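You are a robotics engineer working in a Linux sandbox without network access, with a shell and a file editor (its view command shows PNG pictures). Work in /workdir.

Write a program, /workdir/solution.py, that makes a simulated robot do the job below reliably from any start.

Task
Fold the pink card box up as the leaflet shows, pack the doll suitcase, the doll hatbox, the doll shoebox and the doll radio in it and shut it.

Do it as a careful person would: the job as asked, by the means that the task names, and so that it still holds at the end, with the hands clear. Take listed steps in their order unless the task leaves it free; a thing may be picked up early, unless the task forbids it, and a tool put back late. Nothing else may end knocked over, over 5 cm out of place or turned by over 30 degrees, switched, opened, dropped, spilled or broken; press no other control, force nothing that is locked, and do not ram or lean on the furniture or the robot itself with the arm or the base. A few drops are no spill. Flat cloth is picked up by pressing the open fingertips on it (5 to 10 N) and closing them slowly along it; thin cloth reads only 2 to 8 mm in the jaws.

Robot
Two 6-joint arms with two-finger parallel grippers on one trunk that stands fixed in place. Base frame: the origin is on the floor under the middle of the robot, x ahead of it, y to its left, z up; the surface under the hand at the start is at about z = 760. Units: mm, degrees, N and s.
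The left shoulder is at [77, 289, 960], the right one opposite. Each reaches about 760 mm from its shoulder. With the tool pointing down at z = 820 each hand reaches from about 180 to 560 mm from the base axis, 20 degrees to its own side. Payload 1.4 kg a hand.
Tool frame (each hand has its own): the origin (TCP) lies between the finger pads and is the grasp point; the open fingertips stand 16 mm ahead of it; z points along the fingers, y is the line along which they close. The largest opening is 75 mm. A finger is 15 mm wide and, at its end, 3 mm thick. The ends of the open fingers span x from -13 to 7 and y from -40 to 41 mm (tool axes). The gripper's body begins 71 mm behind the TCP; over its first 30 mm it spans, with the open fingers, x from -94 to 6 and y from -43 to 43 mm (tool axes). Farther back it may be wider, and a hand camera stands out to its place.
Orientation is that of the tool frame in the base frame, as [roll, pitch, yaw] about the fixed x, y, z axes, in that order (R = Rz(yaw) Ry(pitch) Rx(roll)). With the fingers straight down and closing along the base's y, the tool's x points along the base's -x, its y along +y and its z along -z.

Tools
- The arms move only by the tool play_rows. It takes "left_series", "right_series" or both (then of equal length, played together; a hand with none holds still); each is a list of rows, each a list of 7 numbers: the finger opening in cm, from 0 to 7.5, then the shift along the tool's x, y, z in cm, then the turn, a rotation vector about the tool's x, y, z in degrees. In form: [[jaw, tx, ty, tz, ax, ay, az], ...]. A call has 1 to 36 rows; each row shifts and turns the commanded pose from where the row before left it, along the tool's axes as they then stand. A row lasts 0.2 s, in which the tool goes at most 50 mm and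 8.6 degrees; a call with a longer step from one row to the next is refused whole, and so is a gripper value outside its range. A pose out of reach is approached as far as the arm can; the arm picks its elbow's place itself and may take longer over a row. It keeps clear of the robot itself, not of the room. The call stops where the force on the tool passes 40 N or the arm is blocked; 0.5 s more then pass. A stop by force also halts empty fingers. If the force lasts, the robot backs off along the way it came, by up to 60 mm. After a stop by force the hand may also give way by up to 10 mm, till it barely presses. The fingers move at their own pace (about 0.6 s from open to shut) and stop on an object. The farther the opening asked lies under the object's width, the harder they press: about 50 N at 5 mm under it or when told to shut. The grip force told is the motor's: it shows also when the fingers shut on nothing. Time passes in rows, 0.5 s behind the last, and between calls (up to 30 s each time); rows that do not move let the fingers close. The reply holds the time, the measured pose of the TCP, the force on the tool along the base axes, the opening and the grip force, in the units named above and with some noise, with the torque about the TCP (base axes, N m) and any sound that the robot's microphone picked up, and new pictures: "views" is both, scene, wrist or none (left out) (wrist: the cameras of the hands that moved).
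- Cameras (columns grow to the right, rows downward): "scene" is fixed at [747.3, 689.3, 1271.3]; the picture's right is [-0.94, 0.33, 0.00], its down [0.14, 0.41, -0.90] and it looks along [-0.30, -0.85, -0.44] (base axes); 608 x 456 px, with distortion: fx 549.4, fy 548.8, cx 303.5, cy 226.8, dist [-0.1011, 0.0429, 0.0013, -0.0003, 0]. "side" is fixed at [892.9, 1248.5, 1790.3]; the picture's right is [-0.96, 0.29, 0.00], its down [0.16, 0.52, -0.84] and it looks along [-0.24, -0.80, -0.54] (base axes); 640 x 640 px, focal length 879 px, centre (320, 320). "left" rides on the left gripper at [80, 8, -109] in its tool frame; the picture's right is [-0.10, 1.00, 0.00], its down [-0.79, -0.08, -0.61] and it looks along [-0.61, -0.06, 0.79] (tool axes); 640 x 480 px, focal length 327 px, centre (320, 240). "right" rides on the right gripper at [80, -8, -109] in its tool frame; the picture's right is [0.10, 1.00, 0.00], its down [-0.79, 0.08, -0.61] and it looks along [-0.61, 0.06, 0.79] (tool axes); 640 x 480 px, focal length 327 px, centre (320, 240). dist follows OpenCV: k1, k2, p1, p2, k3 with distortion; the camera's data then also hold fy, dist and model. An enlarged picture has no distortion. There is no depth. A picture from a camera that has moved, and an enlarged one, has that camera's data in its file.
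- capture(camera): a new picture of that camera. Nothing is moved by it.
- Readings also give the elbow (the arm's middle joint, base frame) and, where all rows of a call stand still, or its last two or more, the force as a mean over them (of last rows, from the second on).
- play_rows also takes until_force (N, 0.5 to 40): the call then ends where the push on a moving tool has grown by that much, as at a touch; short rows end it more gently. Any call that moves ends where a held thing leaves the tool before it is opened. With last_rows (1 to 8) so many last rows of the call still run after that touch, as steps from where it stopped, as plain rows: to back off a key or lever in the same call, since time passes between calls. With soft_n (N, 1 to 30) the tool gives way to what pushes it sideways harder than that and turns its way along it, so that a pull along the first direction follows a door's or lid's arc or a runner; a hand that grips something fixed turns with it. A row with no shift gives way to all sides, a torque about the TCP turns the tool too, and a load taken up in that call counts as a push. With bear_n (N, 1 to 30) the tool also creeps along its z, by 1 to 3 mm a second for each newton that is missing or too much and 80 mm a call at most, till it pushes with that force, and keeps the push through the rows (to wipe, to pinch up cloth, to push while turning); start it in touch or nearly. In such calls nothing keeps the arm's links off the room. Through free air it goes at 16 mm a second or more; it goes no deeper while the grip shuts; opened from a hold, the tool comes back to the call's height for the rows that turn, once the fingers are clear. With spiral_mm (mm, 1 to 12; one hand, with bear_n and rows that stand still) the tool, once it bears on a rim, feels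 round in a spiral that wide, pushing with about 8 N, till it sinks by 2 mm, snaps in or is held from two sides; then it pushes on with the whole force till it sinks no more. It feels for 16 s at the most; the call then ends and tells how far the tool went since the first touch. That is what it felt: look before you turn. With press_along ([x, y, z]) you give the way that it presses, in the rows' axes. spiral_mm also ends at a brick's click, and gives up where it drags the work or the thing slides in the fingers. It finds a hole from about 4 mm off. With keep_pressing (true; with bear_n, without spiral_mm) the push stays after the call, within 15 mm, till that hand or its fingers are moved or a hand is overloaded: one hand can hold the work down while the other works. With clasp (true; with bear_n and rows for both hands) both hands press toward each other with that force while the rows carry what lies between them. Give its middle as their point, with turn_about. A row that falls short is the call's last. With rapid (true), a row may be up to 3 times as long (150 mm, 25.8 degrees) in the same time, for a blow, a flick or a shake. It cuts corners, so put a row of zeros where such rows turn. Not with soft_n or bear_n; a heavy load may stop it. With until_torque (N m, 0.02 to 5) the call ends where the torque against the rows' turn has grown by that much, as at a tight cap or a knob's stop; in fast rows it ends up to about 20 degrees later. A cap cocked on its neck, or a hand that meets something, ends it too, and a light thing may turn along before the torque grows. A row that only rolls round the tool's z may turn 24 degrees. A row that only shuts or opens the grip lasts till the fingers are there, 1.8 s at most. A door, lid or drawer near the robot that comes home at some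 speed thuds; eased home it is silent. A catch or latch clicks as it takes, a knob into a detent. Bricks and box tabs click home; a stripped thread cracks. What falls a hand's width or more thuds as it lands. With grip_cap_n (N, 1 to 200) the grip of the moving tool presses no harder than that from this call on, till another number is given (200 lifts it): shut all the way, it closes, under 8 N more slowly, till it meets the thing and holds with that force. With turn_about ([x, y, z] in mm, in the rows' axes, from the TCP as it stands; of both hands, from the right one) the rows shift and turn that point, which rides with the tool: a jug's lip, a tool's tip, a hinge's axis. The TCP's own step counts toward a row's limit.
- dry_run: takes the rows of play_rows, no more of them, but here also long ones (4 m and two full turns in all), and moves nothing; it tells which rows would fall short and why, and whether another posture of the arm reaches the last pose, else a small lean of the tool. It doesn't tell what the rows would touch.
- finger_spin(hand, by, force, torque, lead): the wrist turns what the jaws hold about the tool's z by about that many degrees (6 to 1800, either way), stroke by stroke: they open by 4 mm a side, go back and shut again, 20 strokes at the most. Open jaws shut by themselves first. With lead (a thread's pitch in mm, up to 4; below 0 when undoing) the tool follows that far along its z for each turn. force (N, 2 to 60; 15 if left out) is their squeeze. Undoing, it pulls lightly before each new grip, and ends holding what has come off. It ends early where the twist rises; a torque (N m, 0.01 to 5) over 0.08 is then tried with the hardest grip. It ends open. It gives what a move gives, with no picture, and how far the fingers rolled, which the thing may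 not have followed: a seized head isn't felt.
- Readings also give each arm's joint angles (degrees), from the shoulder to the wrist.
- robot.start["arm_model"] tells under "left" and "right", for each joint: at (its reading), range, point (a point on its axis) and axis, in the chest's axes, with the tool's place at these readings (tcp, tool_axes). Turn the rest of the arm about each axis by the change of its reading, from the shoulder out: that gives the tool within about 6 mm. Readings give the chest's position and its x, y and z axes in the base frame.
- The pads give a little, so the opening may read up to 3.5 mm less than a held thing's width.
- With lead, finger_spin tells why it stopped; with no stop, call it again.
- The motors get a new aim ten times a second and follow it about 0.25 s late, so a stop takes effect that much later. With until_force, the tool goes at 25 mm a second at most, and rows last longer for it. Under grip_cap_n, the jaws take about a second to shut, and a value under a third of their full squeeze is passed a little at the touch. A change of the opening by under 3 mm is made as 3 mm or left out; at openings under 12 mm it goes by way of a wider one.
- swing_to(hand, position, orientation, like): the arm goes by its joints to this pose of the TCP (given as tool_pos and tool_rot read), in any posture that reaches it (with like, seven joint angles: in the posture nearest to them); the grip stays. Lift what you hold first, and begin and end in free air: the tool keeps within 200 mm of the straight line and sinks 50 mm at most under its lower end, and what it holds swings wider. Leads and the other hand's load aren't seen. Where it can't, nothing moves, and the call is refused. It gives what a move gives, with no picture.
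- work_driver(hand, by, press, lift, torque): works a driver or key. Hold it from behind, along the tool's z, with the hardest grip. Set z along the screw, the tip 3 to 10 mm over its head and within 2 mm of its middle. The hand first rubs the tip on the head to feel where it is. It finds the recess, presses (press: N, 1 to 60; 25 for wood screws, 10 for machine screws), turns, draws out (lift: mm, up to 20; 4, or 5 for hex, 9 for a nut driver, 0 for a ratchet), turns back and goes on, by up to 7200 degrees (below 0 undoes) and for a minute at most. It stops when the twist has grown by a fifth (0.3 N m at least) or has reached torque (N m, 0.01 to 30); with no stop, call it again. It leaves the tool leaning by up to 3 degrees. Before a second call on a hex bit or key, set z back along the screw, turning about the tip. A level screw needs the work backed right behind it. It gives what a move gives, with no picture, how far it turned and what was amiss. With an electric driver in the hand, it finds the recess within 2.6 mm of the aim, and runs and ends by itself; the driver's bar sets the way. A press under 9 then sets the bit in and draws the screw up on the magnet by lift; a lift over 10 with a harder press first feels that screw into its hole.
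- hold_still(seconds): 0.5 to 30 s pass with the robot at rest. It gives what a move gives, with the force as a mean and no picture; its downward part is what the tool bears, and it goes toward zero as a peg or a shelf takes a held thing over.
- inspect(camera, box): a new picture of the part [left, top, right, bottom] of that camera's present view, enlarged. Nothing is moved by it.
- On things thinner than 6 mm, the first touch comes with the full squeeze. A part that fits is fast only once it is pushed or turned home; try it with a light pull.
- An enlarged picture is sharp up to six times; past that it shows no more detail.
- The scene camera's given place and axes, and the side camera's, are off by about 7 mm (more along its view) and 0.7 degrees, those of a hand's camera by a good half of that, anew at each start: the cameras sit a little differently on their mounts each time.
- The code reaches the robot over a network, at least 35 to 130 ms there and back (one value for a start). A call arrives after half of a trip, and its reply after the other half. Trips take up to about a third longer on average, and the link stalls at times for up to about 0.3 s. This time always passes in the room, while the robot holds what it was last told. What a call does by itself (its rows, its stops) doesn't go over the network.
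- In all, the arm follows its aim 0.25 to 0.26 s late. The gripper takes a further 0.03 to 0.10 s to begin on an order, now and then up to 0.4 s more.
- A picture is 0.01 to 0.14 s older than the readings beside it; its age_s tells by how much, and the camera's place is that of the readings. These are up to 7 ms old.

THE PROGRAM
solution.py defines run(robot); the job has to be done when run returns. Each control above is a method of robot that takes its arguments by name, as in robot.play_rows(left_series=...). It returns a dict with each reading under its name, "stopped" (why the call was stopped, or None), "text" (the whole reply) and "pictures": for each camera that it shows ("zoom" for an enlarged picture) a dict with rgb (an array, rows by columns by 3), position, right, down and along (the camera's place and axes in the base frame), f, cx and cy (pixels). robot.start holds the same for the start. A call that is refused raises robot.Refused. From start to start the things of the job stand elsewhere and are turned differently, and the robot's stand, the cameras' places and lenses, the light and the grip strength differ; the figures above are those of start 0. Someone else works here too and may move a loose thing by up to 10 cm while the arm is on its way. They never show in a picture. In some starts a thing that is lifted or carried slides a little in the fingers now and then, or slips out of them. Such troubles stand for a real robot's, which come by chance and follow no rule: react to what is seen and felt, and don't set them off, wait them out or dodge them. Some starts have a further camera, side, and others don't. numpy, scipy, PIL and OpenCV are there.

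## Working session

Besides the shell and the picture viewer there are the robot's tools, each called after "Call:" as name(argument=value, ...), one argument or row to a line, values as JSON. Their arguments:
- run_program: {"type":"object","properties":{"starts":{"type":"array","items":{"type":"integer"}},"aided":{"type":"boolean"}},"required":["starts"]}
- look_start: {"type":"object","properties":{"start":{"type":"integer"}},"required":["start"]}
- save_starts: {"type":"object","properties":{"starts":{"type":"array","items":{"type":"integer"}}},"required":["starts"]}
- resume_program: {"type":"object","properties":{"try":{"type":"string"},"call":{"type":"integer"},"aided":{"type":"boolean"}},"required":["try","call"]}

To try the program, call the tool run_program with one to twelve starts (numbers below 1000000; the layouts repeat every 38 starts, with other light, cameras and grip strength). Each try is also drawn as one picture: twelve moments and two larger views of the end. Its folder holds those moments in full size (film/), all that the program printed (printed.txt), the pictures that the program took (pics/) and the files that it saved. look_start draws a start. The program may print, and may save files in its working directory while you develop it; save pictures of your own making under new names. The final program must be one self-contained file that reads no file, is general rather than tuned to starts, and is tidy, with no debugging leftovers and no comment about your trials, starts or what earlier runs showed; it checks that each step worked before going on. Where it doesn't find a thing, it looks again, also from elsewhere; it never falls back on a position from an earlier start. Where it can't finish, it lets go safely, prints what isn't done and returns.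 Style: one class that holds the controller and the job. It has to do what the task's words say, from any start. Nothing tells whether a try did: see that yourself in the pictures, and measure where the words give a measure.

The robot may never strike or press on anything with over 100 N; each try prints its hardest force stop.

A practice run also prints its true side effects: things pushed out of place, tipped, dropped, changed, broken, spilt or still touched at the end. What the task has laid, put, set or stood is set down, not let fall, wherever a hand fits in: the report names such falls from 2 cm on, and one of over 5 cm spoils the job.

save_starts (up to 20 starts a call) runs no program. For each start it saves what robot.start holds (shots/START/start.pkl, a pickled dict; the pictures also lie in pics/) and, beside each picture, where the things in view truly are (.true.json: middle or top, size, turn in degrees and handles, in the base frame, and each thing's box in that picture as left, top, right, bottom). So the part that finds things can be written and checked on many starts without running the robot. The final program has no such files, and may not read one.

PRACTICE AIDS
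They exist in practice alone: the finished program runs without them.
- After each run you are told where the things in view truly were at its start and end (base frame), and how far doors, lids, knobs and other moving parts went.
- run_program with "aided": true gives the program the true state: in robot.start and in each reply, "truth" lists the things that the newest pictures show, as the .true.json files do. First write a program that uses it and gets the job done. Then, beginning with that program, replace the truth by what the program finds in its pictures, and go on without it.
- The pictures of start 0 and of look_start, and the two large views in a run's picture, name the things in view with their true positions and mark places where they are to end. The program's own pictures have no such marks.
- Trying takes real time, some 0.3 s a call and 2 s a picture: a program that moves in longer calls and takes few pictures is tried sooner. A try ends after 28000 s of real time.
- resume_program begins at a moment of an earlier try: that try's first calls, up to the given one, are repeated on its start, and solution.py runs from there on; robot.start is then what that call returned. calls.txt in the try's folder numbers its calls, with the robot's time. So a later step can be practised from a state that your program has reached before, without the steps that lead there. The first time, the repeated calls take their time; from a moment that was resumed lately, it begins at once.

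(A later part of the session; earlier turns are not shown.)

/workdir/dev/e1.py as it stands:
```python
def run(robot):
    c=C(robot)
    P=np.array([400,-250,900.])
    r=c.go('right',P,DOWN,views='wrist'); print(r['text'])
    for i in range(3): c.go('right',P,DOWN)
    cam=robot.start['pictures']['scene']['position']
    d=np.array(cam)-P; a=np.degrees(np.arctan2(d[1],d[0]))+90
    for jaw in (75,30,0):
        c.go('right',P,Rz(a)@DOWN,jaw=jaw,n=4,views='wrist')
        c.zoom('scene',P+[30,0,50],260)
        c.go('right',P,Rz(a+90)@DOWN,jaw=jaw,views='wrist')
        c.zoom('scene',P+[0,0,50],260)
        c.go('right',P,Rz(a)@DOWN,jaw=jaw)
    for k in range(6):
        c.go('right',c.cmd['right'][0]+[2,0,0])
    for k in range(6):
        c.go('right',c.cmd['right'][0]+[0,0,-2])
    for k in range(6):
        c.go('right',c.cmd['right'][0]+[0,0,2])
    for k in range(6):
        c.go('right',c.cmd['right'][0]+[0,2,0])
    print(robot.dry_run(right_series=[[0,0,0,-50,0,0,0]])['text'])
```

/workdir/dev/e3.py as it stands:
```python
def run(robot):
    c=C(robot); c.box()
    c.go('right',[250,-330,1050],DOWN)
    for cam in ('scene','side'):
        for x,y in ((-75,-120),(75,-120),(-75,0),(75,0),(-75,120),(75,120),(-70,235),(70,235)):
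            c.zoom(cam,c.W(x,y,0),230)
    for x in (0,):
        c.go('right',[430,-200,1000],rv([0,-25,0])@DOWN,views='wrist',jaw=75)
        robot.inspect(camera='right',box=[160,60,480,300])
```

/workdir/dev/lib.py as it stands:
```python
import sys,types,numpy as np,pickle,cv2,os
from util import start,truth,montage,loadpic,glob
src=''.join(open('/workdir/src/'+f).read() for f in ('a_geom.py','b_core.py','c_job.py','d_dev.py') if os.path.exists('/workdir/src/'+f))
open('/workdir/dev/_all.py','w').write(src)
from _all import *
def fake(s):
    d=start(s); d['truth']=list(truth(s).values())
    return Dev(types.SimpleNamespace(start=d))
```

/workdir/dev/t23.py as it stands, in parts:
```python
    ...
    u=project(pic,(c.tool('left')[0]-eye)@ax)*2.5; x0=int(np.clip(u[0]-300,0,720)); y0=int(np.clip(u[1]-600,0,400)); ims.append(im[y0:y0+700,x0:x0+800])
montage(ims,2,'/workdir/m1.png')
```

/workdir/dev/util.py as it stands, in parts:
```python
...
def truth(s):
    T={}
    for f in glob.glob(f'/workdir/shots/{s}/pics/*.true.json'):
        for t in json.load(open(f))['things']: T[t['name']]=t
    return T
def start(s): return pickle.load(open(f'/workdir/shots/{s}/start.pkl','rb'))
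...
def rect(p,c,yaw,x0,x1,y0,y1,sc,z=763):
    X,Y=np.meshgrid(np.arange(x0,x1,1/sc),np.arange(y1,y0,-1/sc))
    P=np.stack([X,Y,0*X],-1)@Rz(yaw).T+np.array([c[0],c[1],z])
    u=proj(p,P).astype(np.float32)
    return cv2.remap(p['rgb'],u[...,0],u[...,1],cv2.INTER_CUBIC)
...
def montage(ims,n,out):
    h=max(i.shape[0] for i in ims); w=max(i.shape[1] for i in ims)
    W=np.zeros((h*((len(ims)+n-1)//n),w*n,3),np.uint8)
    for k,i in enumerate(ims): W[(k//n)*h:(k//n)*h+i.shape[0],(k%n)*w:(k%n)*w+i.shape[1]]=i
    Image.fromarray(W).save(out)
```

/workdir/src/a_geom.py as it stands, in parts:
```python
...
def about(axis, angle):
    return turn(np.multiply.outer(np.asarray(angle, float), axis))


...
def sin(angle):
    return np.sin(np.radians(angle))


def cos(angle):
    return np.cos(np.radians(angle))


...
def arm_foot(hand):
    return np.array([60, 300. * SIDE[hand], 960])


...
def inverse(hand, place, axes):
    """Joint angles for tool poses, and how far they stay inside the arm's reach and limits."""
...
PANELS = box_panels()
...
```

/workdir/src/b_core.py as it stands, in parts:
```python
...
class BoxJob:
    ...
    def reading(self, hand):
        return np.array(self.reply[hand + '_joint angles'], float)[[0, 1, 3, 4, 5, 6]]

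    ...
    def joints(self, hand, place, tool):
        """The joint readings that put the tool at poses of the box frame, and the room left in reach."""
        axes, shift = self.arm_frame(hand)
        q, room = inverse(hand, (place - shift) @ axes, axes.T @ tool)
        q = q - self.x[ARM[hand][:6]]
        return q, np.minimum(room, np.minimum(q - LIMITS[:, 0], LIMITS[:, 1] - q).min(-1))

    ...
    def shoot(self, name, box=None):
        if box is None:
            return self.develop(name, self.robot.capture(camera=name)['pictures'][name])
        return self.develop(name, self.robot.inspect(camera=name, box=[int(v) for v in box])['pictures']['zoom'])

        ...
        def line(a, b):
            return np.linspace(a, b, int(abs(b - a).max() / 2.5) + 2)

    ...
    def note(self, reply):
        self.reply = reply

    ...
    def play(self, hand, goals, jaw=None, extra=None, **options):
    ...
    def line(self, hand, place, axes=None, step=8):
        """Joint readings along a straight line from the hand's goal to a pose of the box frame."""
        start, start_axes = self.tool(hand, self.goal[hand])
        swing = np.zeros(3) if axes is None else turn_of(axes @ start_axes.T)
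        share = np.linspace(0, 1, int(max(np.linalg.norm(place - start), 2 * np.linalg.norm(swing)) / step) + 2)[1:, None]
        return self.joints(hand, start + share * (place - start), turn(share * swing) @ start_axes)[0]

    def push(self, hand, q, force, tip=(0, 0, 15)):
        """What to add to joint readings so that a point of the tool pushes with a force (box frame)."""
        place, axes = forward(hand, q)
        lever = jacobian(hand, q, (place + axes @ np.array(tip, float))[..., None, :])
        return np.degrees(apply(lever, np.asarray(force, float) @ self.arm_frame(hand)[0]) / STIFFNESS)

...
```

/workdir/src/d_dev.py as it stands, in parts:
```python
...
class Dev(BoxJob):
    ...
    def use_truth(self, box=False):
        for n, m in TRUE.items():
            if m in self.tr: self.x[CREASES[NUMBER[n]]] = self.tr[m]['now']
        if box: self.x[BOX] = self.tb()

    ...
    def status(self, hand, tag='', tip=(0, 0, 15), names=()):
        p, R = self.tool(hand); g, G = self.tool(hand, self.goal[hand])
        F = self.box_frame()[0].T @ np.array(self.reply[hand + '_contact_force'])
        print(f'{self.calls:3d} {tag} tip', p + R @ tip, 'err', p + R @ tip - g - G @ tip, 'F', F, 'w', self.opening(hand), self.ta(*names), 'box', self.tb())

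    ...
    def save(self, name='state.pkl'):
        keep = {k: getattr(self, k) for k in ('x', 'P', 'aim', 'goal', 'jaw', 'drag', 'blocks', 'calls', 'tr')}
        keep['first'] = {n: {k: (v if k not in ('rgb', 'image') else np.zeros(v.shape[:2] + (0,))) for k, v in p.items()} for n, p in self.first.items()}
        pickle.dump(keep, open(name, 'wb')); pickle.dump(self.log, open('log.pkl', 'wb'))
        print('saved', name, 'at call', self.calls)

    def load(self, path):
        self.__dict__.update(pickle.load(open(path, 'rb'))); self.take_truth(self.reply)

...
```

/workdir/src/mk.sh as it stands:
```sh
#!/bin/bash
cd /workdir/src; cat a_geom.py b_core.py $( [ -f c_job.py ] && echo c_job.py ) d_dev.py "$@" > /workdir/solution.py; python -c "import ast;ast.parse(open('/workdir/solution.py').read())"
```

```bash
cd /workdir; cat src/e1.py src/e2.py src/e3.py; cat runs/020_start25/printed.txt; ls start0 start0/pics; ls runs/020_start25 runs/020_start25/film
```

```text
def run(robot):
    c = Dev(robot); c.begin()
    print(os.getcwd(), os.path.exists('/workdir/runs/009_start25/log.pkl'))
    for h in ('right', 'left'):
        c.park(OTHER[h]); c.calibrate(h, 6); print(h, c.x[ARM[h]], '\n', np.sqrt(np.diag(c.P))[ARM[h]])
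    c.park('left'); c.save()
    for h in ('right',):
        R = c.leans(20); P = np.array([100, 0, 60.]); q, room = c.joints(h, P, R); k = room.argmax(); c.travel(h, q[k]); c.status(h)
        for i in range(8):
            c.play(h, c.line(h, P + c.random.normal(size=3) * 15)); c.status(h, 'move'); print('     ', c.goal[h] - c.reading(h))
            if i < 2: c.note(robot.hold_still(seconds=5)); c.status(h, 'wait')
            c.settle(h); c.status(h, 'settled')
    c.save('end.pkl')


def press(c, h, spot, away, force=15):
    R = c.leans(35); P = np.array([*spot, 3.]) - R @ [6.5, 0, 15.5]
    q, room = c.joints(h, P, R); up, room2 = c.joints(h, P + 30 * Z, R)
    ok = np.nonzero((room > 8) & (room2 > 8) & (R[:, 2, 0] < -abs(R[:, 2, 1]) * 3))[0][:300]
    g = c.gaps(h, q[ok], 0, other=(away, 0))['arm']
    k = ok[g.argmax()]
    print('press lean', acos(-R[k, 2, 2]), q[k], 'gap', g.max())
    c.travel(h, up[k], 0); c.play(h, c.line(h, P[k], step=6)); c.status(h, 'at', tip=(6.5, 0, 15.5))
    for u in (.3, .6, 1.2):
        c.play(h, [q[k]], extra=[c.push(h, q[k], [0, 0, -force * u])]); c.status(h, 'pressed', tip=(6.5, 0, 15.5))


def run(robot):
    c = Dev(robot); c.load('/workdir/runs/011_start25/state.pkl')
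    c.drag = {hand: np.array([.25, .55, .5, .38, .38, .35]) for hand in SIDE}
    h = 'right'; lean = 8; s = -1
    R = about(Y, lean) @ np.array([np.cross(s * X, -Z), s * X, -Z]).T
    tip = np.array([.75, -s * 2.2, 15.5])
    at = lambda p: np.array(p, float) - R @ tip
    press(c, 'left', (-45, -40), c.joints(h, at([60, 20, 30]), R)[0])
    st = lambda t: c.status(h, t, tip, ('sideR', 'earR'))
    y = 20
    c.travel(h, c.joints(h, at([147, y, 35]), R)[0], 0); st('above')
    c.play(h, c.line(h, at([147, y, 8]), step=6)); st('near')
    c.play(h, c.line(h, at([147, y, -2]), step=3)); st('down')
    c.save()
    q = c.reading(h); c.goal[h] = q
    for f in (2, 4, 6):
        c.play(h, [q], extra=[c.push(h, q, [-f, 0, 0])]); st(f'in {f}')
    c.study(c.shoot(h))
    for a in (4, 8, 14, 20, 30, 45):
        G = c.line(h, at([96.5 + 48 * cos(a), y, .6 + 48 * sin(a)]), step=3)
        c.play(h, G, extra=c.push(h, G, [-4 * cos(a), 0, -3 * sin(a)])); st(f'arc {a}')
    c.shoot(h)
    for x, z in ((120, 30), (110, 33), (98, 36)):
        c.play(h, c.line(h, at([x, y, z]), step=3)); st(f'push {x}')
    for x, z in ((110, 38), (125, 38), (150, 38)):
        c.play(h, c.line(h, at([x, y, z]), step=5)); st(f'back {x}')
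    c.note(robot.hold_still(seconds=10)); st('wait')
    c.shoot(h)
    c.save('end.pkl')


def run(robot):
    c = Dev(robot); c.load('/workdir/runs/019_start25/held.pkl')
    h = 'right'; w = 30; y = 10; s = -1; lean = 6
    R = about(Y, lean) @ np.array([np.cross(s * X, -Z), s * X, -Z]).T
    tip = np.array([.75, s * w / 2, 15.5])
    at = lambda p: np.array(p, float) - R @ tip
    st = lambda t: c.status(h, t, tip, ('sideR', 'sideL'))
    for f in (7, 11):
        c.travel(h, c.joints(h, at([147, y, 30]), R)[0], w)
        c.play(h, c.line(h, at([147, y, -1.5]), step=4))
        q = c.reading(h); c.goal[h] = q
        c.play(h, [q] * 5, extra=[c.push(h, q, [-f * u, 0, -2]) for u in (.3, .55, .8, 1, 1)]); st(f'in')
        q = c.reading(h); c.goal[h] = q; p, R1 = c.tool(h); p = p + R1 @ tip
        a0 = 0
        for a in (12, 16, 19, 22, 25, 28, 32, 36, 42):
            A = np.linspace(a0, a, 3 if a0 else 8)[1:]; a0 = a
            G = c.joints(h, p + 48 * np.c_[cos(A) - 1, 0 * A, sin(A)] - R1 @ tip, R1)[0]
            ff = f
            c.play(h, G, extra=c.push(h, G, np.c_[-ff * cos(A), 0 * A, -ff * sin(A) + 3])); st(f'arc {a}')
            if a > 5 and c.tr['right side']['now'] < a / 3: break
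        else:
            c.save()
            c.play(h, c.line(h, at([156, y, 25]), R)); st('released')
            break
        if c.tr['right side']['now'] > 1: break
    c.save('end.pkl')
 36 in tip [141.8  10.5   1. ] err [-8.3  2.1  0.4] F [ 5.3 -2.  -0.4] w 30.8 sideR=0 sideL=0 box [ 397. -119. -125.]
 37 arc 12 tip [140.3  10.9  10.2] err [-0.4  0.4 -0.8] F [ 6.7 -0.7 -3. ] w 31.0 sideR=11 sideL=0 box [ 397. -119. -125.]
 38 arc 16 tip [139.8  10.8  13.1] err [-0.2  0.2 -1.2] F [ 7.5 -0.4 -3.1] w 31.0 sideR=14 sideL=0 box [ 397. -119. -125.]
 39 arc 19 tip [104.5  24.9  26.4] err [-34.7  14.4   9.8] F [ 0.8 -0.1 -1.5] w 30.2 sideR=0 sideL=0 box [ 397. -119. -125.]
 42 in tip [140.2   9.5   1.1] err [-7.5  0.5  0.6] F [ 9.4 -1.2  1.2] w 31.1 sideR=0 sideL=0 box [ 397. -119. -125.]
 43 arc 12 tip [139.2   9.    9. ] err [ 0.  -0.6 -2. ] F [ 9.  -1.3 -2.3] w 31.1 sideR=10 sideL=0 box [ 397. -118. -125.]
 44 arc 16 tip [138.    9.5  12.2] err [-0.4 -0.  -2.1] F [ 9.7 -0.4 -1.6] w 31.1 sideR=13 sideL=0 box [ 397. -118. -125.]
 45 arc 19 tip [137.9   9.7  14. ] err [ 0.2  0.2 -2.7] F [ 9.3  1.2 -2.5] w 31.3 sideR=15 sideL=0 box [ 398. -118. -125.]
 46 arc 22 tip [137.5   9.8  16. ] err [ 0.8  0.3 -3. ] F [ 9.9 -2.6 -2.4] w 31.1 sideR=18 sideL=0 box [ 398. -118. -125.]
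 47 arc 25 tip [137.2   9.7  17.9] err [ 1.4  0.2 -3.5] F [ 9.4 -0.7 -2.2] w 31.1 sideR=20 sideL=0 box [ 398. -118. -125.]
 48 arc 28 tip [135.7   9.4  20.7] err [ 1.1 -0.2 -2.9] F [ 8.5  0.2 -2.9] w 31.1 sideR=24 sideL=0 box [ 398. -118. -125.]
 49 arc 32 tip [135.3   9.7  21.6] err [ 2.4  0.1 -4.9] F [ 9.2 -0.4 -1.2] w 31.1 sideR=25 sideL=0 box [ 398. -118. -125.]
 50 arc 36 tip [134.3   9.4  23.3] err [ 3.2 -0.2 -6. ] F [ 8.8  0.7 -0.6] w 31.1 sideR=28 sideL=0 box [ 398. -118. -125.]
 51 arc 42 tip [106.1  19.   34.2] err [-21.8   9.5   1. ] F [-0.4  0.7 -1.3] w 30.2 sideR=10 sideL=0 box [ 398. -118. -125.]
saved end.pkl at call 51
start0:
pics

start0/pics:
000_left.json
000_left.png
000_right.json
000_right.png
000_scene.json
000_scene.png
000_side.json
000_side.png
runs/020_start25:
calls.txt
end.pkl
film
film.png
log.pkl
printed.txt
solution.py

runs/020_start25/film:
00_78s.png
01_85s.png
02_85s.png
03_91s.png
04_97s.png
05_97s.png
06_103s.png
07_103s.png
08_109s.png
09_115s.png
10_115s.png
11_121s.png
```

View /workdir/start0/pics/000_side.png

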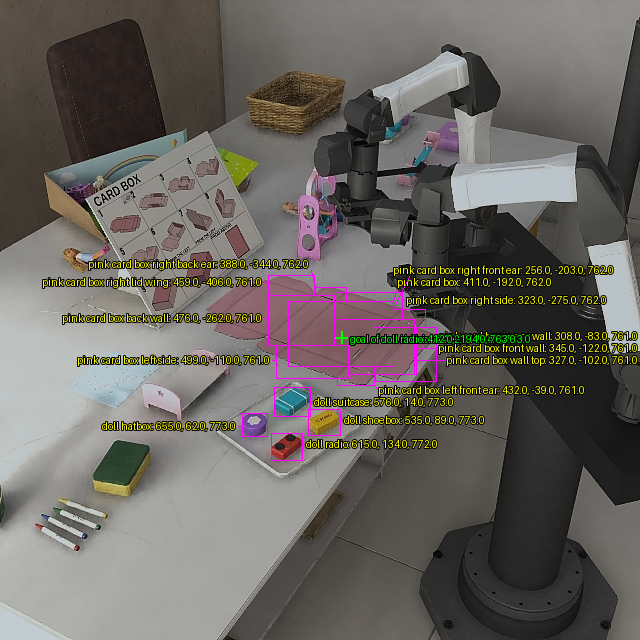

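View /workdir/start0/pics/000_scene.png

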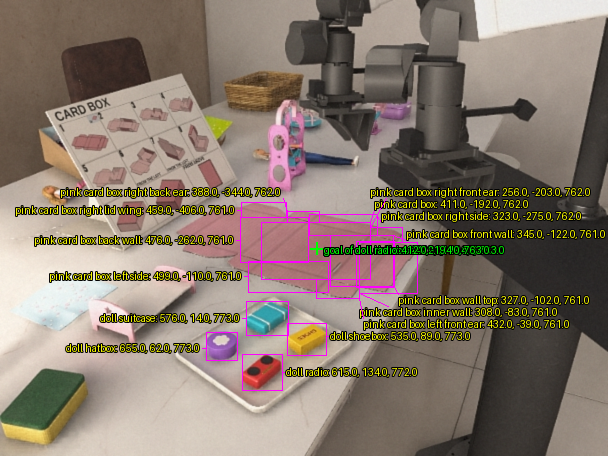

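```bash
cd /workdir/dev; ls; cat > t30.py <<'E'
from lib import *
rows=[]
for s in range(38):
    T=truth(s); b=T['pink card box']; c=np.array(b['centre'][:2]); R=about(Z,b['yaw'])[:2,:2]
    L=(arm_foot('left')[:2]-c)@R; Rr=(arm_foot('right')[:2]-c)@R
    it=[np.array(T[n]['centre'][:2]) for n in T if n.startswith('doll')]
    dl=[np.linalg.norm(i-arm_foot('left')[:2]) for i in it]; dr=[np.linalg.norm(i-arm_foot('right')[:2]) for i in it]
    rows.append((np.linalg.norm(L),f"{s:2d} c={c.round()} yaw={b['yaw']:.0f} L={L.round()} |{np.linalg.norm(L):.0f}| R={Rr.round()} |{np.linalg.norm(Rr):.0f}| items best {np.max(np.minimum(dl,dr)):.0f} L{max(dl):.0f} R{max(dr):.0f} side={'side' in start(s)['pictures']}"))
for r in sorted(rows): print(r[1])
E
python t30.py
```

```text
_all.py
base0.py
base1.py
cal_009_start25.pkl
cal_009_start34.pkl
e1.py
e2.py
e3.py
e4.py
kin.py
lib.py
mont.py
mosaic.png
o.txt
t1.py
t10.py
t11.py
t12.py
t2.py
t20.py
t21.py
t22.py
t23.py
t3.py
t4.py
t5.py
t6.py
t7.py
t8.py
t9.py
util.py
vis.py
34 c=[370. -38.] yaw=-139 L=[  12. -458.] |459| R=[406.  -6.] |406| items best 593 L593 R744 side=True
 9 c=[ 283. -105.] yaw=-130 L=[-167. -431.] |462| R=[293. -45.] |296| items best 575 L575 R714 side=True
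32 c=[381. -39.] yaw=-135 L=[ -13. -467.] |467| R=[412. -42.] |414| items best 627 L627 R801 side=True
33 c=[ 340. -101.] yaw=-162 L=[ 142. -468.] |489| R=[328. 103.] |344| items best 538 L538 R702 side=True
11 c=[ 263. -173.] yaw=-161 L=[  38. -513.] |515| R=[233.  54.] |239| items best 523 L523 R600 side=True
14 c=[ 317. -146.] yaw=-124 L=[-226. -462.] |515| R=[ 271. -127.] |300| items best 578 L578 R725 side=True
 4 c=[ 373. -109.] yaw=-152 L=[  84. -508.] |515| R=[366.  22.] |367| items best 598 L598 R718 side=True
13 c=[ 301. -158.] yaw=-128 L=[-213. -472.] |518| R=[ 260. -102.] |280| items best 515 L515 R641 side=True
26 c=[ 280. -182.] yaw=-124 L=[-277. -452.] |530| R=[ 221. -116.] |250| items best 607 L607 R719 side=True
17 c=[ 260. -195.] yaw=-134 L=[-217. -488.] |534| R=[214. -71.] |226| items best 539 L539 R644 side=True
23 c=[ 280. -190.] yaw=-115 L=[-351. -406.] |537| R=[ 193. -153.] |246| items best 527 L527 R644 side=True
37 c=[ 338. -160.] yaw=-134 L=[-138. -520.] |537| R=[ 294. -103.] |311| items best 522 L522 R645 side=True
25 c=[ 397. -119.] yaw=-125 L=[-150. -516.] |538| R=[ 342. -172.] |383| items best 603 L603 R780 side=True
 6 c=[ 282. -190.] yaw=-137 L=[-172. -510.] |538| R=[237. -71.] |248| items best 581 L581 R592 side=True
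18 c=[ 280. -192.] yaw=-135 L=[-192. -503.] |539| R=[232. -79.] |245| items best 612 L612 R700 side=True
 1 c=[ 334. -171.] yaw=-148 L=[ -17. -545.] |545| R=[301. -36.] |303| items best 621 L621 R657 side=True
12 c=[ 400. -126.] yaw=-142 L=[   6. -545.] |545| R=[375. -72.] |382| items best 674 L674 R797 side=True
31 c=[ 358. -167.] yaw=-118 L=[-272. -482.] |554| R=[ 257. -201.] |326| items best 610 L610 R672 side=True
 7 c=[ 313. -193.] yaw=-148 L=[ -47. -552.] |554| R=[271. -43.] |275| items best 541 L541 R625 side=True
28 c=[ 363. -168.] yaw=-147 L=[  -1. -558.] |558| R=[326. -54.] |331| items best 583 L583 R662 side=True
19 c=[ 339. -216.] yaw=-120 L=[-307. -500.] |587| R=[ 212. -200.] |291| items best 673 L673 R725 side=True
35 c=[ 376. -203.] yaw=-151 L=[  33. -593.] |594| R=[323. -68.] |331| items best 616 L639 R663 side=True
 5 c=[ 416. -180.] yaw=-61 L=[-592.  -79.] |598| R=[ -68. -370.] |376| items best 476 L476 R672 side=True
15 c=[ 370. -212.] yaw=-112 L=[-359. -479.] |599| R=[ 198. -254.] |322| items best 676 L676 R793 side=True
30 c=[ 444. -160.] yaw=-127 L=[-136. -584.] |599| R=[ 343. -222.] |409| items best 692 L692 R794 side=True
21 c=[ 315. -245.] yaw=-159 L=[  43. -600.] |602| R=[258. -40.] |261| items best 532 L532 R599 side=True
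27 c=[ 437. -169.] yaw=-111 L=[-303. -520.] |602| R=[ 257. -305.] |399| items best 492 L492 R645 side=True
22 c=[ 421. -183.] yaw=-120 L=[-238. -554.] |603| R=[ 282. -254.] |379| items best 723 L723 R805 side=True
 0 c=[ 411. -192.] yaw=-137 L=[ -79. -599.] |604| R=[ 330. -160.] |367| items best 641 L641 R705 side=True
 8 c=[ 286. -273.] yaw=-123 L=[-357. -502.] |616| R=[ 146. -175.] |228| items best 574 L585 R605 side=True
10 c=[ 468. -182.] yaw=-91 L=[-475. -416.] |631| R=[ 125. -406.] |425| items best 485 L485 R666 side=True
29 c=[ 470. -185.] yaw=-109 L=[-325. -546.] |635| R=[ 242. -350.] |426| items best 475 L475 R646 side=True
20 c=[ 492. -173.] yaw=-115 L=[-246. -591.] |641| R=[ 298. -338.] |450| items best 497 L497 R652 side=True
24 c=[ 368. -271.] yaw=-128 L=[-260. -594.] |649| R=[ 212. -225.] |309| items best 645 L654 R688 side=True
36 c=[ 443. -229.] yaw=-67 L=[-637. -146.] |653| R=[ -84. -380.] |390| items best 410 L410 R599 side=True
 2 c=[ 350. -290.] yaw=-108 L=[-472. -458.] |657| R=[  99. -273.] |290| items best 607 L640 R610 side=True
16 c=[ 486. -212.] yaw=-103 L=[-403. -530.] |666| R=[ 182. -395.] |435| items best 519 L519 R724 side=True
 3 c=[ 504. -202.] yaw=-94 L=[-470. -478.] |670| R=[ 129. -436.] |455| items best 470 L470 R636 side=True
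```

```bash
cd /workdir/runs; grep -l hold_still */solution.py; for r in 016 017 018; do echo == $r; sed -n '/^def run/,$p' ${r}_start25/solution.py | tail -22; cut -c1-140 ${r}_start25/printed.txt | tail -30; done
```

```text
008_start25/solution.py
010_start25/solution.py
011_start25/solution.py
012_start25/solution.py
013_start25/solution.py
016_start25/solution.py
017_start25/solution.py
018_start25/solution.py
== 016
        at = lambda p: np.array(p, float) - R @ tip
        st = lambda t: c.status(h, t, tip, ('sideR', 'earR'))
        print('lean', lean, 'f', f)
        c.travel(h, c.joints(h, at([x, -131, 30]), R)[0], w)
        c.play(h, c.line(h, at([x, -131, -1.5]), step=4)); st('down')
        q = c.reading(h); c.goal[h] = q
        c.play(h, [q] * 4, extra=[c.push(h, q, [0, f * u, -2]) for u in (.4, .7, 1, 1)]); st(f'in')
        q = c.reading(h); c.goal[h] = q; p, R = c.tool(h); p = p + R @ tip
        a0 = 0
        for a in (6, 12, 18, 24, 32, 40, 50):
            A = np.linspace(a0, a, 5)[1:]; a0 = a
            G = c.joints(h, at(p + 60 * np.c_[0 * A, 1 - cos(A), sin(A)]), R)[0]
            c.play(h, G, extra=c.push(h, G, np.c_[0 * A, f * cos(A), -f * sin(A) + .5])); st(f'arc {a}')
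            if c.tr['right front ear']['now'] < a / 3: break
            if a == 18: c.tipzoom(h, tip)
        else:
            c.save()
            c.play(h, c.line(h, at([x, -140, 40]), R)); st('released')
            c.note(robot.hold_still(seconds=10)); st('wait')
            c.shoot(h)
            break
    c.save('end.pkl')
1 [ 45.7  20.6 132.3  27.9  96.4  -9.8] 42.217105327558244 {'beam': 19, 'arm': 13, 'swing': 94}
-1 [ 41.8   5.4 153.4  21.5  96.3 166.1] -49.449789982080006 {'beam': -21, 'arm': 24, 'swing': 80}
lean 8 f 4
   !! 40 ['right hand out of reach, approached as far as the arm can: row 19 (row 19: the arm would meet the other arm; short by 4.0 mm and 
   !! 41 ['right hand out of reach, approached as far as the arm can: row 1 (row 1: the arm would meet the other arm; short by 8.0 mm and 1.
 41 down tip [ 120.6 -114.4   29.1] err [ 0. -0.  0.] F [ 0.   4.5 -0.5] w 40.0 sideR=-0 earR=0 box [ 397. -119. -125.]
   !! 42 ['the right forearm leant on something, up to 10 N']
 42 in tip [ 121.7 -104.    29.3] err [ 1.1 10.4  0.2] F [0.8 3.1 0. ] w 40.0 sideR=-0 earR=0 box [ 397. -119. -125.]
   !! 43 ['the right forearm leant on something, up to 10 N']
 43 arc 6 tip [131.1 -94.   35.6] err [9.5 9.7 0.1] F [ 0.4  3.1 -2.6] w 40.0 sideR=-0 earR=0 box [ 397. -119. -125.]
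1 [ 45.7  20.6 132.3  27.9  96.4  -9.8] 42.217105327558244 {'beam': 19, 'arm': 13, 'swing': 94}
-1 [ 41.8   5.4 153.4  21.5  96.3 166.1] -49.449789982080006 {'beam': -21, 'arm': 24, 'swing': 80}
lean 8 f 6
   !! 44 ['right hand out of reach, approached as far as the arm can: row 1 (row 1: the arm would meet the other arm; short by 16.0 mm and 3
   !! 45 ['right hand out of reach, approached as far as the arm can: row 1 (row 1: the arm would meet the other arm; short by 7.0 mm and 0.
 45 down tip [132.1 -95.2  35.4] err [-0.  0. -0.] F [ 0.2  4.6 -1.2] w 40.0 sideR=-0 earR=0 box [ 397. -119. -125.]
   !! 46 ['the right forearm leant on something, up to 12 N']
 46 in tip [134.  -78.7  38.1] err [ 1.9 16.5  2.7] F [ 0.1  3.2 -1.1] w 40.0 sideR=-0 earR=0 box [ 397. -119. -125.]
   !! 47 ['the right forearm leant on something, up to 10 N']
 47 arc 6 tip [141.6 -63.5  46.5] err [ 7.6 14.9  2.1] F [ 0.3  2.8 -2.3] w 40.0 sideR=-0 earR=0 box [ 397. -119. -125.]
saved end.pkl at call 47
== 017
    st = lambda t: c.status(h, t, tip, ('sideR', 'earR'))
    c.press('left', [(-45, 40), (-60, 0), (-60, 40)], [(c.joints(h, at(p), R)[0], w) for p in ([x, -131, 0], [x, -70, 50])])
    for f in (4, 6):
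        c.travel(h, c.joints(h, at([x, -131, 30]), R)[0], w)
        c.play(h, c.line(h, at([x, -131, -1.5]), step=4)); st('down')
        q = c.reading(h); c.goal[h] = q
        c.play(h, [q] * 4, extra=[c.push(h, q, [0, f * u, -2]) for u in (.4, .7, 1, 1)]); st(f'in')
        q = c.reading(h); c.goal[h] = q; p, R = c.tool(h); p = p + R @ tip
        a0 = 0
        for a in (6, 12, 18, 24, 32, 40, 50):
            A = np.linspace(a0, a, 5)[1:]; a0 = a
            G = c.joints(h, at(p + 60 * np.c_[0 * A, 1 - cos(A), sin(A)]), R)[0]
            c.play(h, G, extra=c.push(h, G, np.c_[0 * A, f * cos(A), -f * sin(A) + .5])); st(f'arc {a}')
            if c.tr['right front ear']['now'] < a / 3: break
            if a == 18: c.tipzoom(h, tip)
        else:
            c.save()
            c.play(h, c.line(h, at([x, -140, 40]), R)); st('released')
            c.note(robot.hold_still(seconds=10)); st('wait')
            c.shoot(h)
            break
    c.save('end.pkl')
press lean 39.42232154330165 [-60.   0.] [34.4 55.2 75.9 22.8 56.2 -3.2] gap 76.05917843743566
 33 pressed tip [-64.2  -3.5  -2.5] err [-4.2 -3.5 -5.5] F [ 1.1 -0.2 16. ] w 0.0  box [ 397. -119. -125.]
 35 down tip [ 119.6 -131.     1.4] err [2.6 0.  2.9] F [ 1.  -0.4  6.6] w 40.0 sideR=0 earR=-0 box [ 397. -119. -125.]
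 36 in tip [ 119.5 -126.4    1.6] err [-0.   4.5  0.1] F [-0.7 -2.5 -0.1] w 40.3 sideR=0 earR=-0 box [ 397. -119. -125.]
 37 arc 6 tip [ 119.5 -125.6    7.7] err [-0.   0.6 -0.2] F [ 0.  -3.4 -1.5] w 40.3 sideR=0 earR=6 box [ 397. -119. -125.]
 38 arc 12 tip [ 119.1 -124.5   14.3] err [-0.5  0.6  0.3] F [-0.1 -3.7 -1.5] w 40.3 sideR=0 earR=12 box [ 397. -119. -125.]
 39 arc 18 tip [ 119.2 -123.2   19.8] err [-0.3  0.3 -0.3] F [ 0.5 -4.4  0.3] w 40.3 sideR=-0 earR=18 box [ 397. -119. -125.]
 41 arc 24 tip [ 119.6 -120.9   25.8] err [ 0.1  0.3 -0.2] F [ 0.7 -4.6  0. ] w 40.3 sideR=-0 earR=24 box [ 397. -119. -125.]
 42 arc 32 tip [ 119.4 -116.5   33.7] err [-0.1  0.8  0.4] F [ 0.2 -3.3  0.7] w 40.3 sideR=-0 earR=33 box [ 397. -119. -125.]
 43 arc 40 tip [ 119.3 -113.    39. ] err [-0.2 -0.6 -1.1] F [-0.9 -3.7 -0.2] w 40.1 sideR=-0 earR=39 box [ 397. -119. -125.]
 44 arc 50 tip [ 119.1 -105.8   46.7] err [-0.5 -0.7 -0.8] F [ 0.2 -3.2  0.2] w 40.1 sideR=-0 earR=48 box [ 397. -119. -125.]
saved state.pkl at call 44
 45 released tip [ 119.5 -140.6   39.1] err [ 2.5 -0.6 -0.9] F [1.  0.2 1. ] w 40.0 sideR=-0 earR=20 box [ 397. -119. -125.]
 46 wait tip [ 119.9 -141.5   38.3] err [ 2.9 -1.5 -1.7] F [0.3 0.3 0.3] w 40.0 sideR=-0 earR=20 box [ 397. -119. -125.]
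saved end.pkl at call 47
== 018
def run(robot):
    c = Dev(robot); c.load('/workdir/runs/017_start25/end.pkl')
    h = 'right'; w = 40; x = 117; s = 1; lean = 8
    R = about(X, lean) @ np.array([np.cross(-s * Y, -Z), -s * Y, -Z]).T
    tip = np.array([.75, s * w / 2, 15.5])
    at = lambda p: np.array(p, float) - R @ tip
    def st(t):
        c.status(h, t, tip, ('sideR', 'earR')); print('       pull', inverse(h, *c.aim[h])[0] - c.reading(h))
    def spot(a):
        d = np.array([0, -cos(a), sin(a)]); n = np.array([0, -sin(a), -cos(a)]); o = np.array([x, -68.3, 1.5])
        return o + 1.5 * n + (60 * d + 12 * R[:, 2] if a < 82 else 48 * d)
    now = 20
    for top in (70, 90, 120, 150):
        c.play(h, c.line(h, at(spot(now) - [0, 5, 0]), R))
        A = np.arange(now, top + .1, 5); G = c.joints(h, at([spot(a) for a in A]), R)[0]
        c.play(h, G, extra=c.push(h, G, [[0, 2.5 * cos(a) * (a < 50), 0] for a in A])); st(f'to {top}')
        A = np.arange(top, max(25, top - 60), -8); c.play(h, c.joints(h, at([spot(a) - [0, (top - a) * .2, 0] for a in A]), R)[0]); st('released')
        now = c.tr['right front ear']['now']
    c.note(robot.hold_still(seconds=20)); st('wait')
    c.shoot(h)
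    c.save('end.pkl')
 49 to 70 tip [117.6 -91.7  45.5] err [ 0.6 -3.2 -0. ] F [-0.4 -0.8 -0.6] w 40.0 sideR=-0 earR=65 box [ 397. -119. -125.]
       pull [-0.4 -0.7 -0.4 -0.1  0.3 -0.8]
 50 released tip [ 120.1 -129.1   17.3] err [ 3.1 -1.7 -1.1] F [0.  0.6 0.7] w 40.0 sideR=0 earR=31 box [ 397. -119. -125.]
       pull [ 0.3  0.6  0.  -0.4  0.7  0.2]
 52 to 90 tip [118.3 -75.1  49.1] err [ 1.3 -1.7 -0.2] F [ 1.4 -2.8 -0.1] w 40.0 sideR=0 earR=82 box [ 397. -119. -125.]
       pull [-0.2  0.4 -0.4 -0.1  0.2 -0.5]
 53 released tip [ 118.9 -129.7   22.4] err [ 1.9 -1.3  0.5] F [0.8 0.2 1.1] w 40.0 sideR=0 earR=40 box [ 397. -119. -125.]
       pull [ 0.2  0.9  0.1 -0.5  0.4  0.3]
 55 to 120 tip [117.4 -51.3  46.2] err [ 0.4 -2.   0.6] F [ 2.2 -2.   0.5] w 40.1 sideR=0 earR=111 box [ 397. -119. -125.]
       pull [-0.4  0.4 -0.1 -1.1 -0.1 -0.7]
 56 released tip [ 119.3 -106.5   41.5] err [ 2.3 -1.  -1.3] F [-1.5  0.8  1.2] w 40.0 sideR=-0 earR=56 box [ 397. -119. -125.]
       pull [ 0.3  0.6 -0.  -0.1  0.5  0.4]
 58 to 150 tip [117.8 -30.1  30.6] err [ 0.8 -0.8  1.2] F [-0.1 -0.6  1.3] w 40.1 sideR=0 earR=143 box [ 397. -119. -125.]
       pull [-0.4  0.5  0.1 -1.2 -0.4 -0.8]
 59 released tip [117.7 -78.3  50.2] err [ 0.7 -0.7  0.7] F [-1.  -0.2 -0.6] w 40.0 sideR=-0 earR=80 box [ 397. -119. -125.]
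       pull [ 0.3 -0.7  0.8 -0.2  0.6  0.5]
 60 wait tip [118.8 -78.8  50. ] err [ 1.8 -1.1  0.5] F [-0.1  0.4 -0.3] w 40.0 sideR=0 earR=80 box [ 397. -119. -125.]
       pull [ 0.3 -0.6  0.6 -0.2  0.6  0.4]
saved end.pkl at call 61
```

```bash
cd /workdir/src; cat > e4.py <<'E'


def run(robot):
    c = Dev(robot); c.load('/workdir/runs/020_start25/end.pkl'); c.use_truth()
    h = 'right'; w = 30; y = 10; s = -1; lean = 6
    R = about(Y, lean) @ np.array([np.cross(s * X, -Z), s * X, -Z]).T
    tip = np.array([.75, s * w / 2, 15.5])
    at = lambda p: np.array(p, float) - R @ tip
    def st(t):
        c.status(h, t, tip, ('sideR',)); print('       pull', inverse(h, *c.aim[h])[0] - c.reading(h))
    def spot(a):
        d = np.array([cos(a), 0, sin(a)]); n = np.array([sin(a), 0, -cos(a)]); o = np.array([96.5, y, 1.5])
        return o + 1.5 * n + (48 * d + min(12, 1.5 + 48 * sin(a), 6 + a / 10) * R[:, 2] if a < 82 else 37 * d)
    c.play(h, c.line(h, at([152, y, 30]), R)); c.play(h, c.line(h, at([149, y, 0]), step=4)); st('down')
    A = np.arange(9, 91, 3.); G = c.joints(h, at([spot(a) for a in A]), R)[0]
    F = np.array([[-np.interp(a, [9, 15, 40, 70], [4, 8, 8, 4]), 0, np.interp(a, [9, 15, 40, 90], [0, 3, 3, 0])] for a in A])
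    for k in range(0, len(A), 7):
        c.play(h, G[k:k + 7], extra=c.push(h, G[k:k + 7], F[k:k + 7])); st(f'to {A[k:k + 7][-1]}')
    c.note(robot.hold_still(seconds=30)); st('held')
    c.note(robot.hold_still(seconds=30)); st('held')
    A = np.arange(90, 30, -8); c.play(h, c.joints(h, at([spot(a) + [(90 - a) * .2, 0, 0] for a in A]), R)[0]); st('released')
    now = 45
    for top in (130, 160, 175):
        A = np.arange(now, top + .1, 5); G = c.joints(h, at([spot(a) for a in A]), R)[0]
        c.play(h, G, extra=c.push(h, G, [[-4 * sin(a), 0, 4 * cos(a)] for a in A])); st(f'to {top}')
        A = np.arange(top, 55, -8); c.play(h, c.joints(h, at([spot(a) + [(top - a) * .1, 0, 0] for a in A]), R)[0]); st('released')
        now = 60
    c.play(h, c.line(h, at([140, y, 70]), R)); c.note(robot.hold_still(seconds=20)); st('wait')
    c.shoot(h); c.shoot('scene'); c.shoot('left')
    c.save('end.pkl')
E
./mk.sh e4.py
```

```text
(no output)
```

Call:
resume_program(
  try="020_start25",
  call=51,
  aided=true,
)

```text
start 25: the program ran to its end; ended at 243 s after 20 calls; force stops 0; side effects: gift is still touched; picture: runs/021_start25/film.png
truly, at the start (base frame, mm): pink card box middle [397.0, -119.0, 761.0], turned -125.0 degrees; doll suitcase middle [655.0, 205.0, 773.0], turned 163.0 degrees; pink card box inside top [399.0, -120.0, 763.0], turned -125.0 degrees; doll hatbox middle [569.0, 235.0, 773.0], turned 159.0 degrees; doll shoebox middle [624.0, 125.0, 773.0], turned 152.0 degrees; doll radio middle [539.0, 158.0, 772.0], turned 165.0 degrees; pink card box inner wall middle [275.0, -32.0, 761.0], turned to 0.0 degrees (shut 90.0, open 0.0); pink card box wall top middle [297.0, -48.0, 761.0], turned to -0.0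 degrees (shut 90.0, open 0.0); pink card box front wall middle [319.0, -64.0, 761.0], turned to -0.0 degrees (shut 90.0, open 0.0); pink card box right front ear middle [248.0, -161.0, 761.0], turned to -0.0 degrees (shut 90.0, open 0.0); pink card box right side middle [328.0, -217.0, 761.0], turned to 0.0 degrees (shut 90.0, open 0.0); pink card box left front ear middle [387.0, 36.0, 761.0], turned to -0.0 degrees (shut 90.0, open 0.0); pink card box left side middle [467.0, -20.0, 761.0], turned to 0.0 degrees (shut 90.0, open 0.0); pink card box back wall middle [476.0, -174.0, 761.0], turned to -0.0 degrees (shut 90.0, open 0.0); pink card box right back ear middle [406.0, -272.0, 761.0], turned to 0.0 degrees (shut 90.0, open 0.0); small white tray middle [597.0, 180.0, 765.0], turned 159.0 degrees
truly, at the end (base frame, mm): pink card box middle [398.0, -117.0, 761.0], turned -125.0 degrees; doll suitcase middle [655.0, 205.0, 773.0], turned 163.0 degrees; pink card box inside top [399.0, -118.0, 763.0], turned -125.0 degrees; doll hatbox middle [569.0, 235.0, 773.0], turned 159.0 degrees; doll shoebox middle [624.0, 125.0, 773.0], turned 152.0 degrees; doll radio middle [539.0, 158.0, 772.0], turned 165.0 degrees; pink card box right side middle [340.0, -202.0, 785.0], turned to 75.5 degrees (shut 90.0, open 0.0); pink card box front wall middle [319.0, -63.0, 762.0], turned to 0.0 degrees (shut 90.0, open 0.0); pink card box wall top middle [297.0, -47.0, 762.0], turned to -0.0 degrees (shut 90.0, open 0.0); pink card box left side middle [467.0, -18.0, 762.0], turned to 0.0 degrees (shut 90.0, open 0.0); pink card box right back ear middle [415.0, -259.0, 784.0], turned to -9.9 degrees (shut 90.0, open 0.0); pink card box back wall middle [477.0, -172.0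, 761.0], turned to 0.0 degrees (shut 90.0, open 0.0); pink card box right front ear middle [257.0, -150.0, 783.0], turned to -9.9 degrees (shut 90.0, open 0.0); pink card box left front ear middle [387.0, 37.0, 762.0], turned to -0.0 degrees (shut 90.0, open 0.0); pink card box inner wall middle [275.0, -32.0, 762.0], turned to -0.0 degrees (shut 90.0, open 0.0); pink card box left back ear middle [545.0, -72.0, 762.0], turned to 0.0 degrees (shut 90.0, open 0.0)
truly, parts that move: pink card box inner wall turns from 90 (shut) to 0 (open) degrees: 0 at the start, 0 to 0 on the way, -0 at the end; pink card box wall top turns from 90 (shut) to 0 (open) degrees: -0 at the start, -0 to -0 on the way, -0 at the end; pink card box front wall turns from 90 (shut) to 0 (open) degrees: -0 at the start, -0 to -0 on the way, 0 at the end; pink card box right front ear turns from 90 (shut) to 0 (open) degrees: -0 at the start, -23 to -0 on the way, -9.9 at the end; pink card box right side turns from 90 (shut) to 0 (open) degrees: 0 at the start, 0 to 145.4 on the way, 75.5 at the end; pink card box left front ear turns from 90 (shut) to 0 (open) degrees: -0 at the start, -0 to -0 on the way, -0 at the end; pink card box left side turns from 90 (shut) to 0 (open) degrees: 0 at the start, 0 to 0 on the way, 0 at the end; pink card box back wall turns from 90 (shut) to 0 (open) degrees: -0 at the start, -0 to -0 on the way, 0 at the end
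 53 down tip [150.5   8.9   1.6] err [ 1.5 -1.1  1.6] F [1.5 0.9 2. ] w 30.2 sideR=4 box [ 398. -118. -125.]
       pull [ 0.4  1.   0.3 -0.8  0.1  0.4]
 54 to 27.0 tip [135.   11.1  18.3] err [-4.1  1.1  5. ] F [ 8.3  0.  -1.9] w 31.0 sideR=27 box [ 398. -118. -125.]
       pull [ 1.5 -1.2 -1.9 -7.2 -5.7  2.6]
 55 to 48.0 tip [125.2  10.9  31.5] err [-3.4  0.9  6. ] F [ 9.1 -0.8  1.5] w 31.0 sideR=47 box [ 398. -118. -125.]
       pull [ 1.4 -0.4 -1.8 -6.6 -4.7  2.4]
 56 to 69.0 tip [117.6  10.6  37.6] err [3.8 0.6 3.7] F [ 7.  -1.3  2.3] w 30.8 sideR=60 box [ 398. -118. -125.]
       pull [ 1.3  0.3 -1.1 -5.1 -3.2  1.7]
 57 to 90.0 tip [98.  10.8 42.2] err [0.  0.8 3.7] F [ 5.2 -1.1  0.9] w 30.6 sideR=85 box [ 398. -118. -125.]
       pull [ 0.8  0.8 -1.2 -4.3 -2.8  1.5]
 58 held tip [93.5 10.7 42.1] err [-4.5  0.7  3.6] F [3.7 0.3 0.7] w 30.4 sideR=91 box [ 398. -118. -125.]
       pull [ 0.6  0.4 -0.7 -4.1 -2.2  1.2]
 59 held tip [92.  11.4 42.2] err [-6.   1.4  3.7] F [ 3.3 -0.6  1.5] w 30.4 sideR=92 box [ 398. -117. -125.]
       pull [ 0.5  0.3 -0.5 -4.  -2.2  1.2]
 60 released tip [145.9  10.2  16.2] err [-1.4  0.2 -1.6] F [-1.8  0.8  0.9] w 30.2 sideR=38 box [ 398. -117. -125.]
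       pull [-0.2  0.3  0.3  0.3  0.  -0.4]
 61 to 130 tip [71.3 12.9 31.6] err [-2.6  2.9  0.8] F [ 3.1 -0.3  3.4] w 30.4 sideR=128 box [ 398. -117. -125.]
       pull [ 0.9  0.8 -0.5 -3.5 -0.8  1.3]
 62 released tip [130.6  10.6  28.9] err [ 1.4  0.6 -0.8] F [-0.8  0.6 -0.1] w 30.2 sideR=64 box [ 398. -117. -125.]
       pull [-0.1 -1.   0.9 -0.9 -0.5 -0.2]
 63 to 160 tip [64.6 13.7 26.6] err [ 2.3  3.7 11. ] F [ 3.1  0.1 10. ] w 30.4 sideR=140 box [ 398. -117. -125.]
       pull [ 1.1  2.6  0.6 -4.6  0.2  1.1]
 64 released tip [133.7  10.9  28.3] err [-0.1  0.9 -0.6] F [-1.2  0.5 -0.3] w 30.2 sideR=71 box [ 398. -117. -125.]
       pull [-0.2 -0.9  0.9 -0.6 -0.4 -0. ]
 65 to 175 tip [61.5 16.3 24. ] err [ 1.7  6.3 17.8] F [ 3.7  0.1 15.9] w 30.2 sideR=145 box [ 398. -117. -125.]
       pull [ 1.   3.7  2.1 -4.4  0.5  1. ]
 66 released tip [130.1  10.2  30.4] err [ 0.5  0.2 -1.3] F [-1.2  0.9  0.1] w 30.2 sideR=78 box [ 398. -117. -125.]
       pull [-0.2 -1.   0.8 -0.6 -0.5 -0.5]
 68 wait tip [141.2  11.9  70.4] err [1.2 1.9 0.4] F [-0.5 -1.1 -0.9] w 30.2 sideR=76 box [ 398. -117. -125.]
       pull [ 0.  -0.5 -0.4  0.3 -0.4 -0.3]
saved end.pkl at call 71
```

```bash
cd /workdir/dev; cat > t31.py <<'E'
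from lib import *
from util import rect
import sys
ims=[]
for s in map(int,sys.argv[1:]):
    d=start(s); T=truth(s); b=T['pink card box']
    sc=.5
    im=rect(d['pictures']['side'],(0,0),-90,-450,650,-50,950,sc,761).copy()
    px=lambda p:(int((-p[1]+450)*sc),int((950-p[0])*sc))
    R=about(Z,b['yaw'])[:2,:2]
    for n,(_,_,_,o,_) in PANELS.items():
        cv2.polylines(im,[np.array([px(R@p+b['centre'][:2]) for p in o])],True,(255,255,0),1)
    cv2.rectangle(im,px((165,420)),px((-40,-420)),(0,255,255),1)
    for y in (300,-300): cv2.circle(im,px((60,y)),5,(0,255,0),-1)
    cv2.putText(im,str(s),(5,20),0,.7,(0,255,0),2); ims.append(im)
montage(ims,3,'/workdir/m1.png')
E
python t31.py 17 8 11 3 22 25
```

```text
(no output)
```

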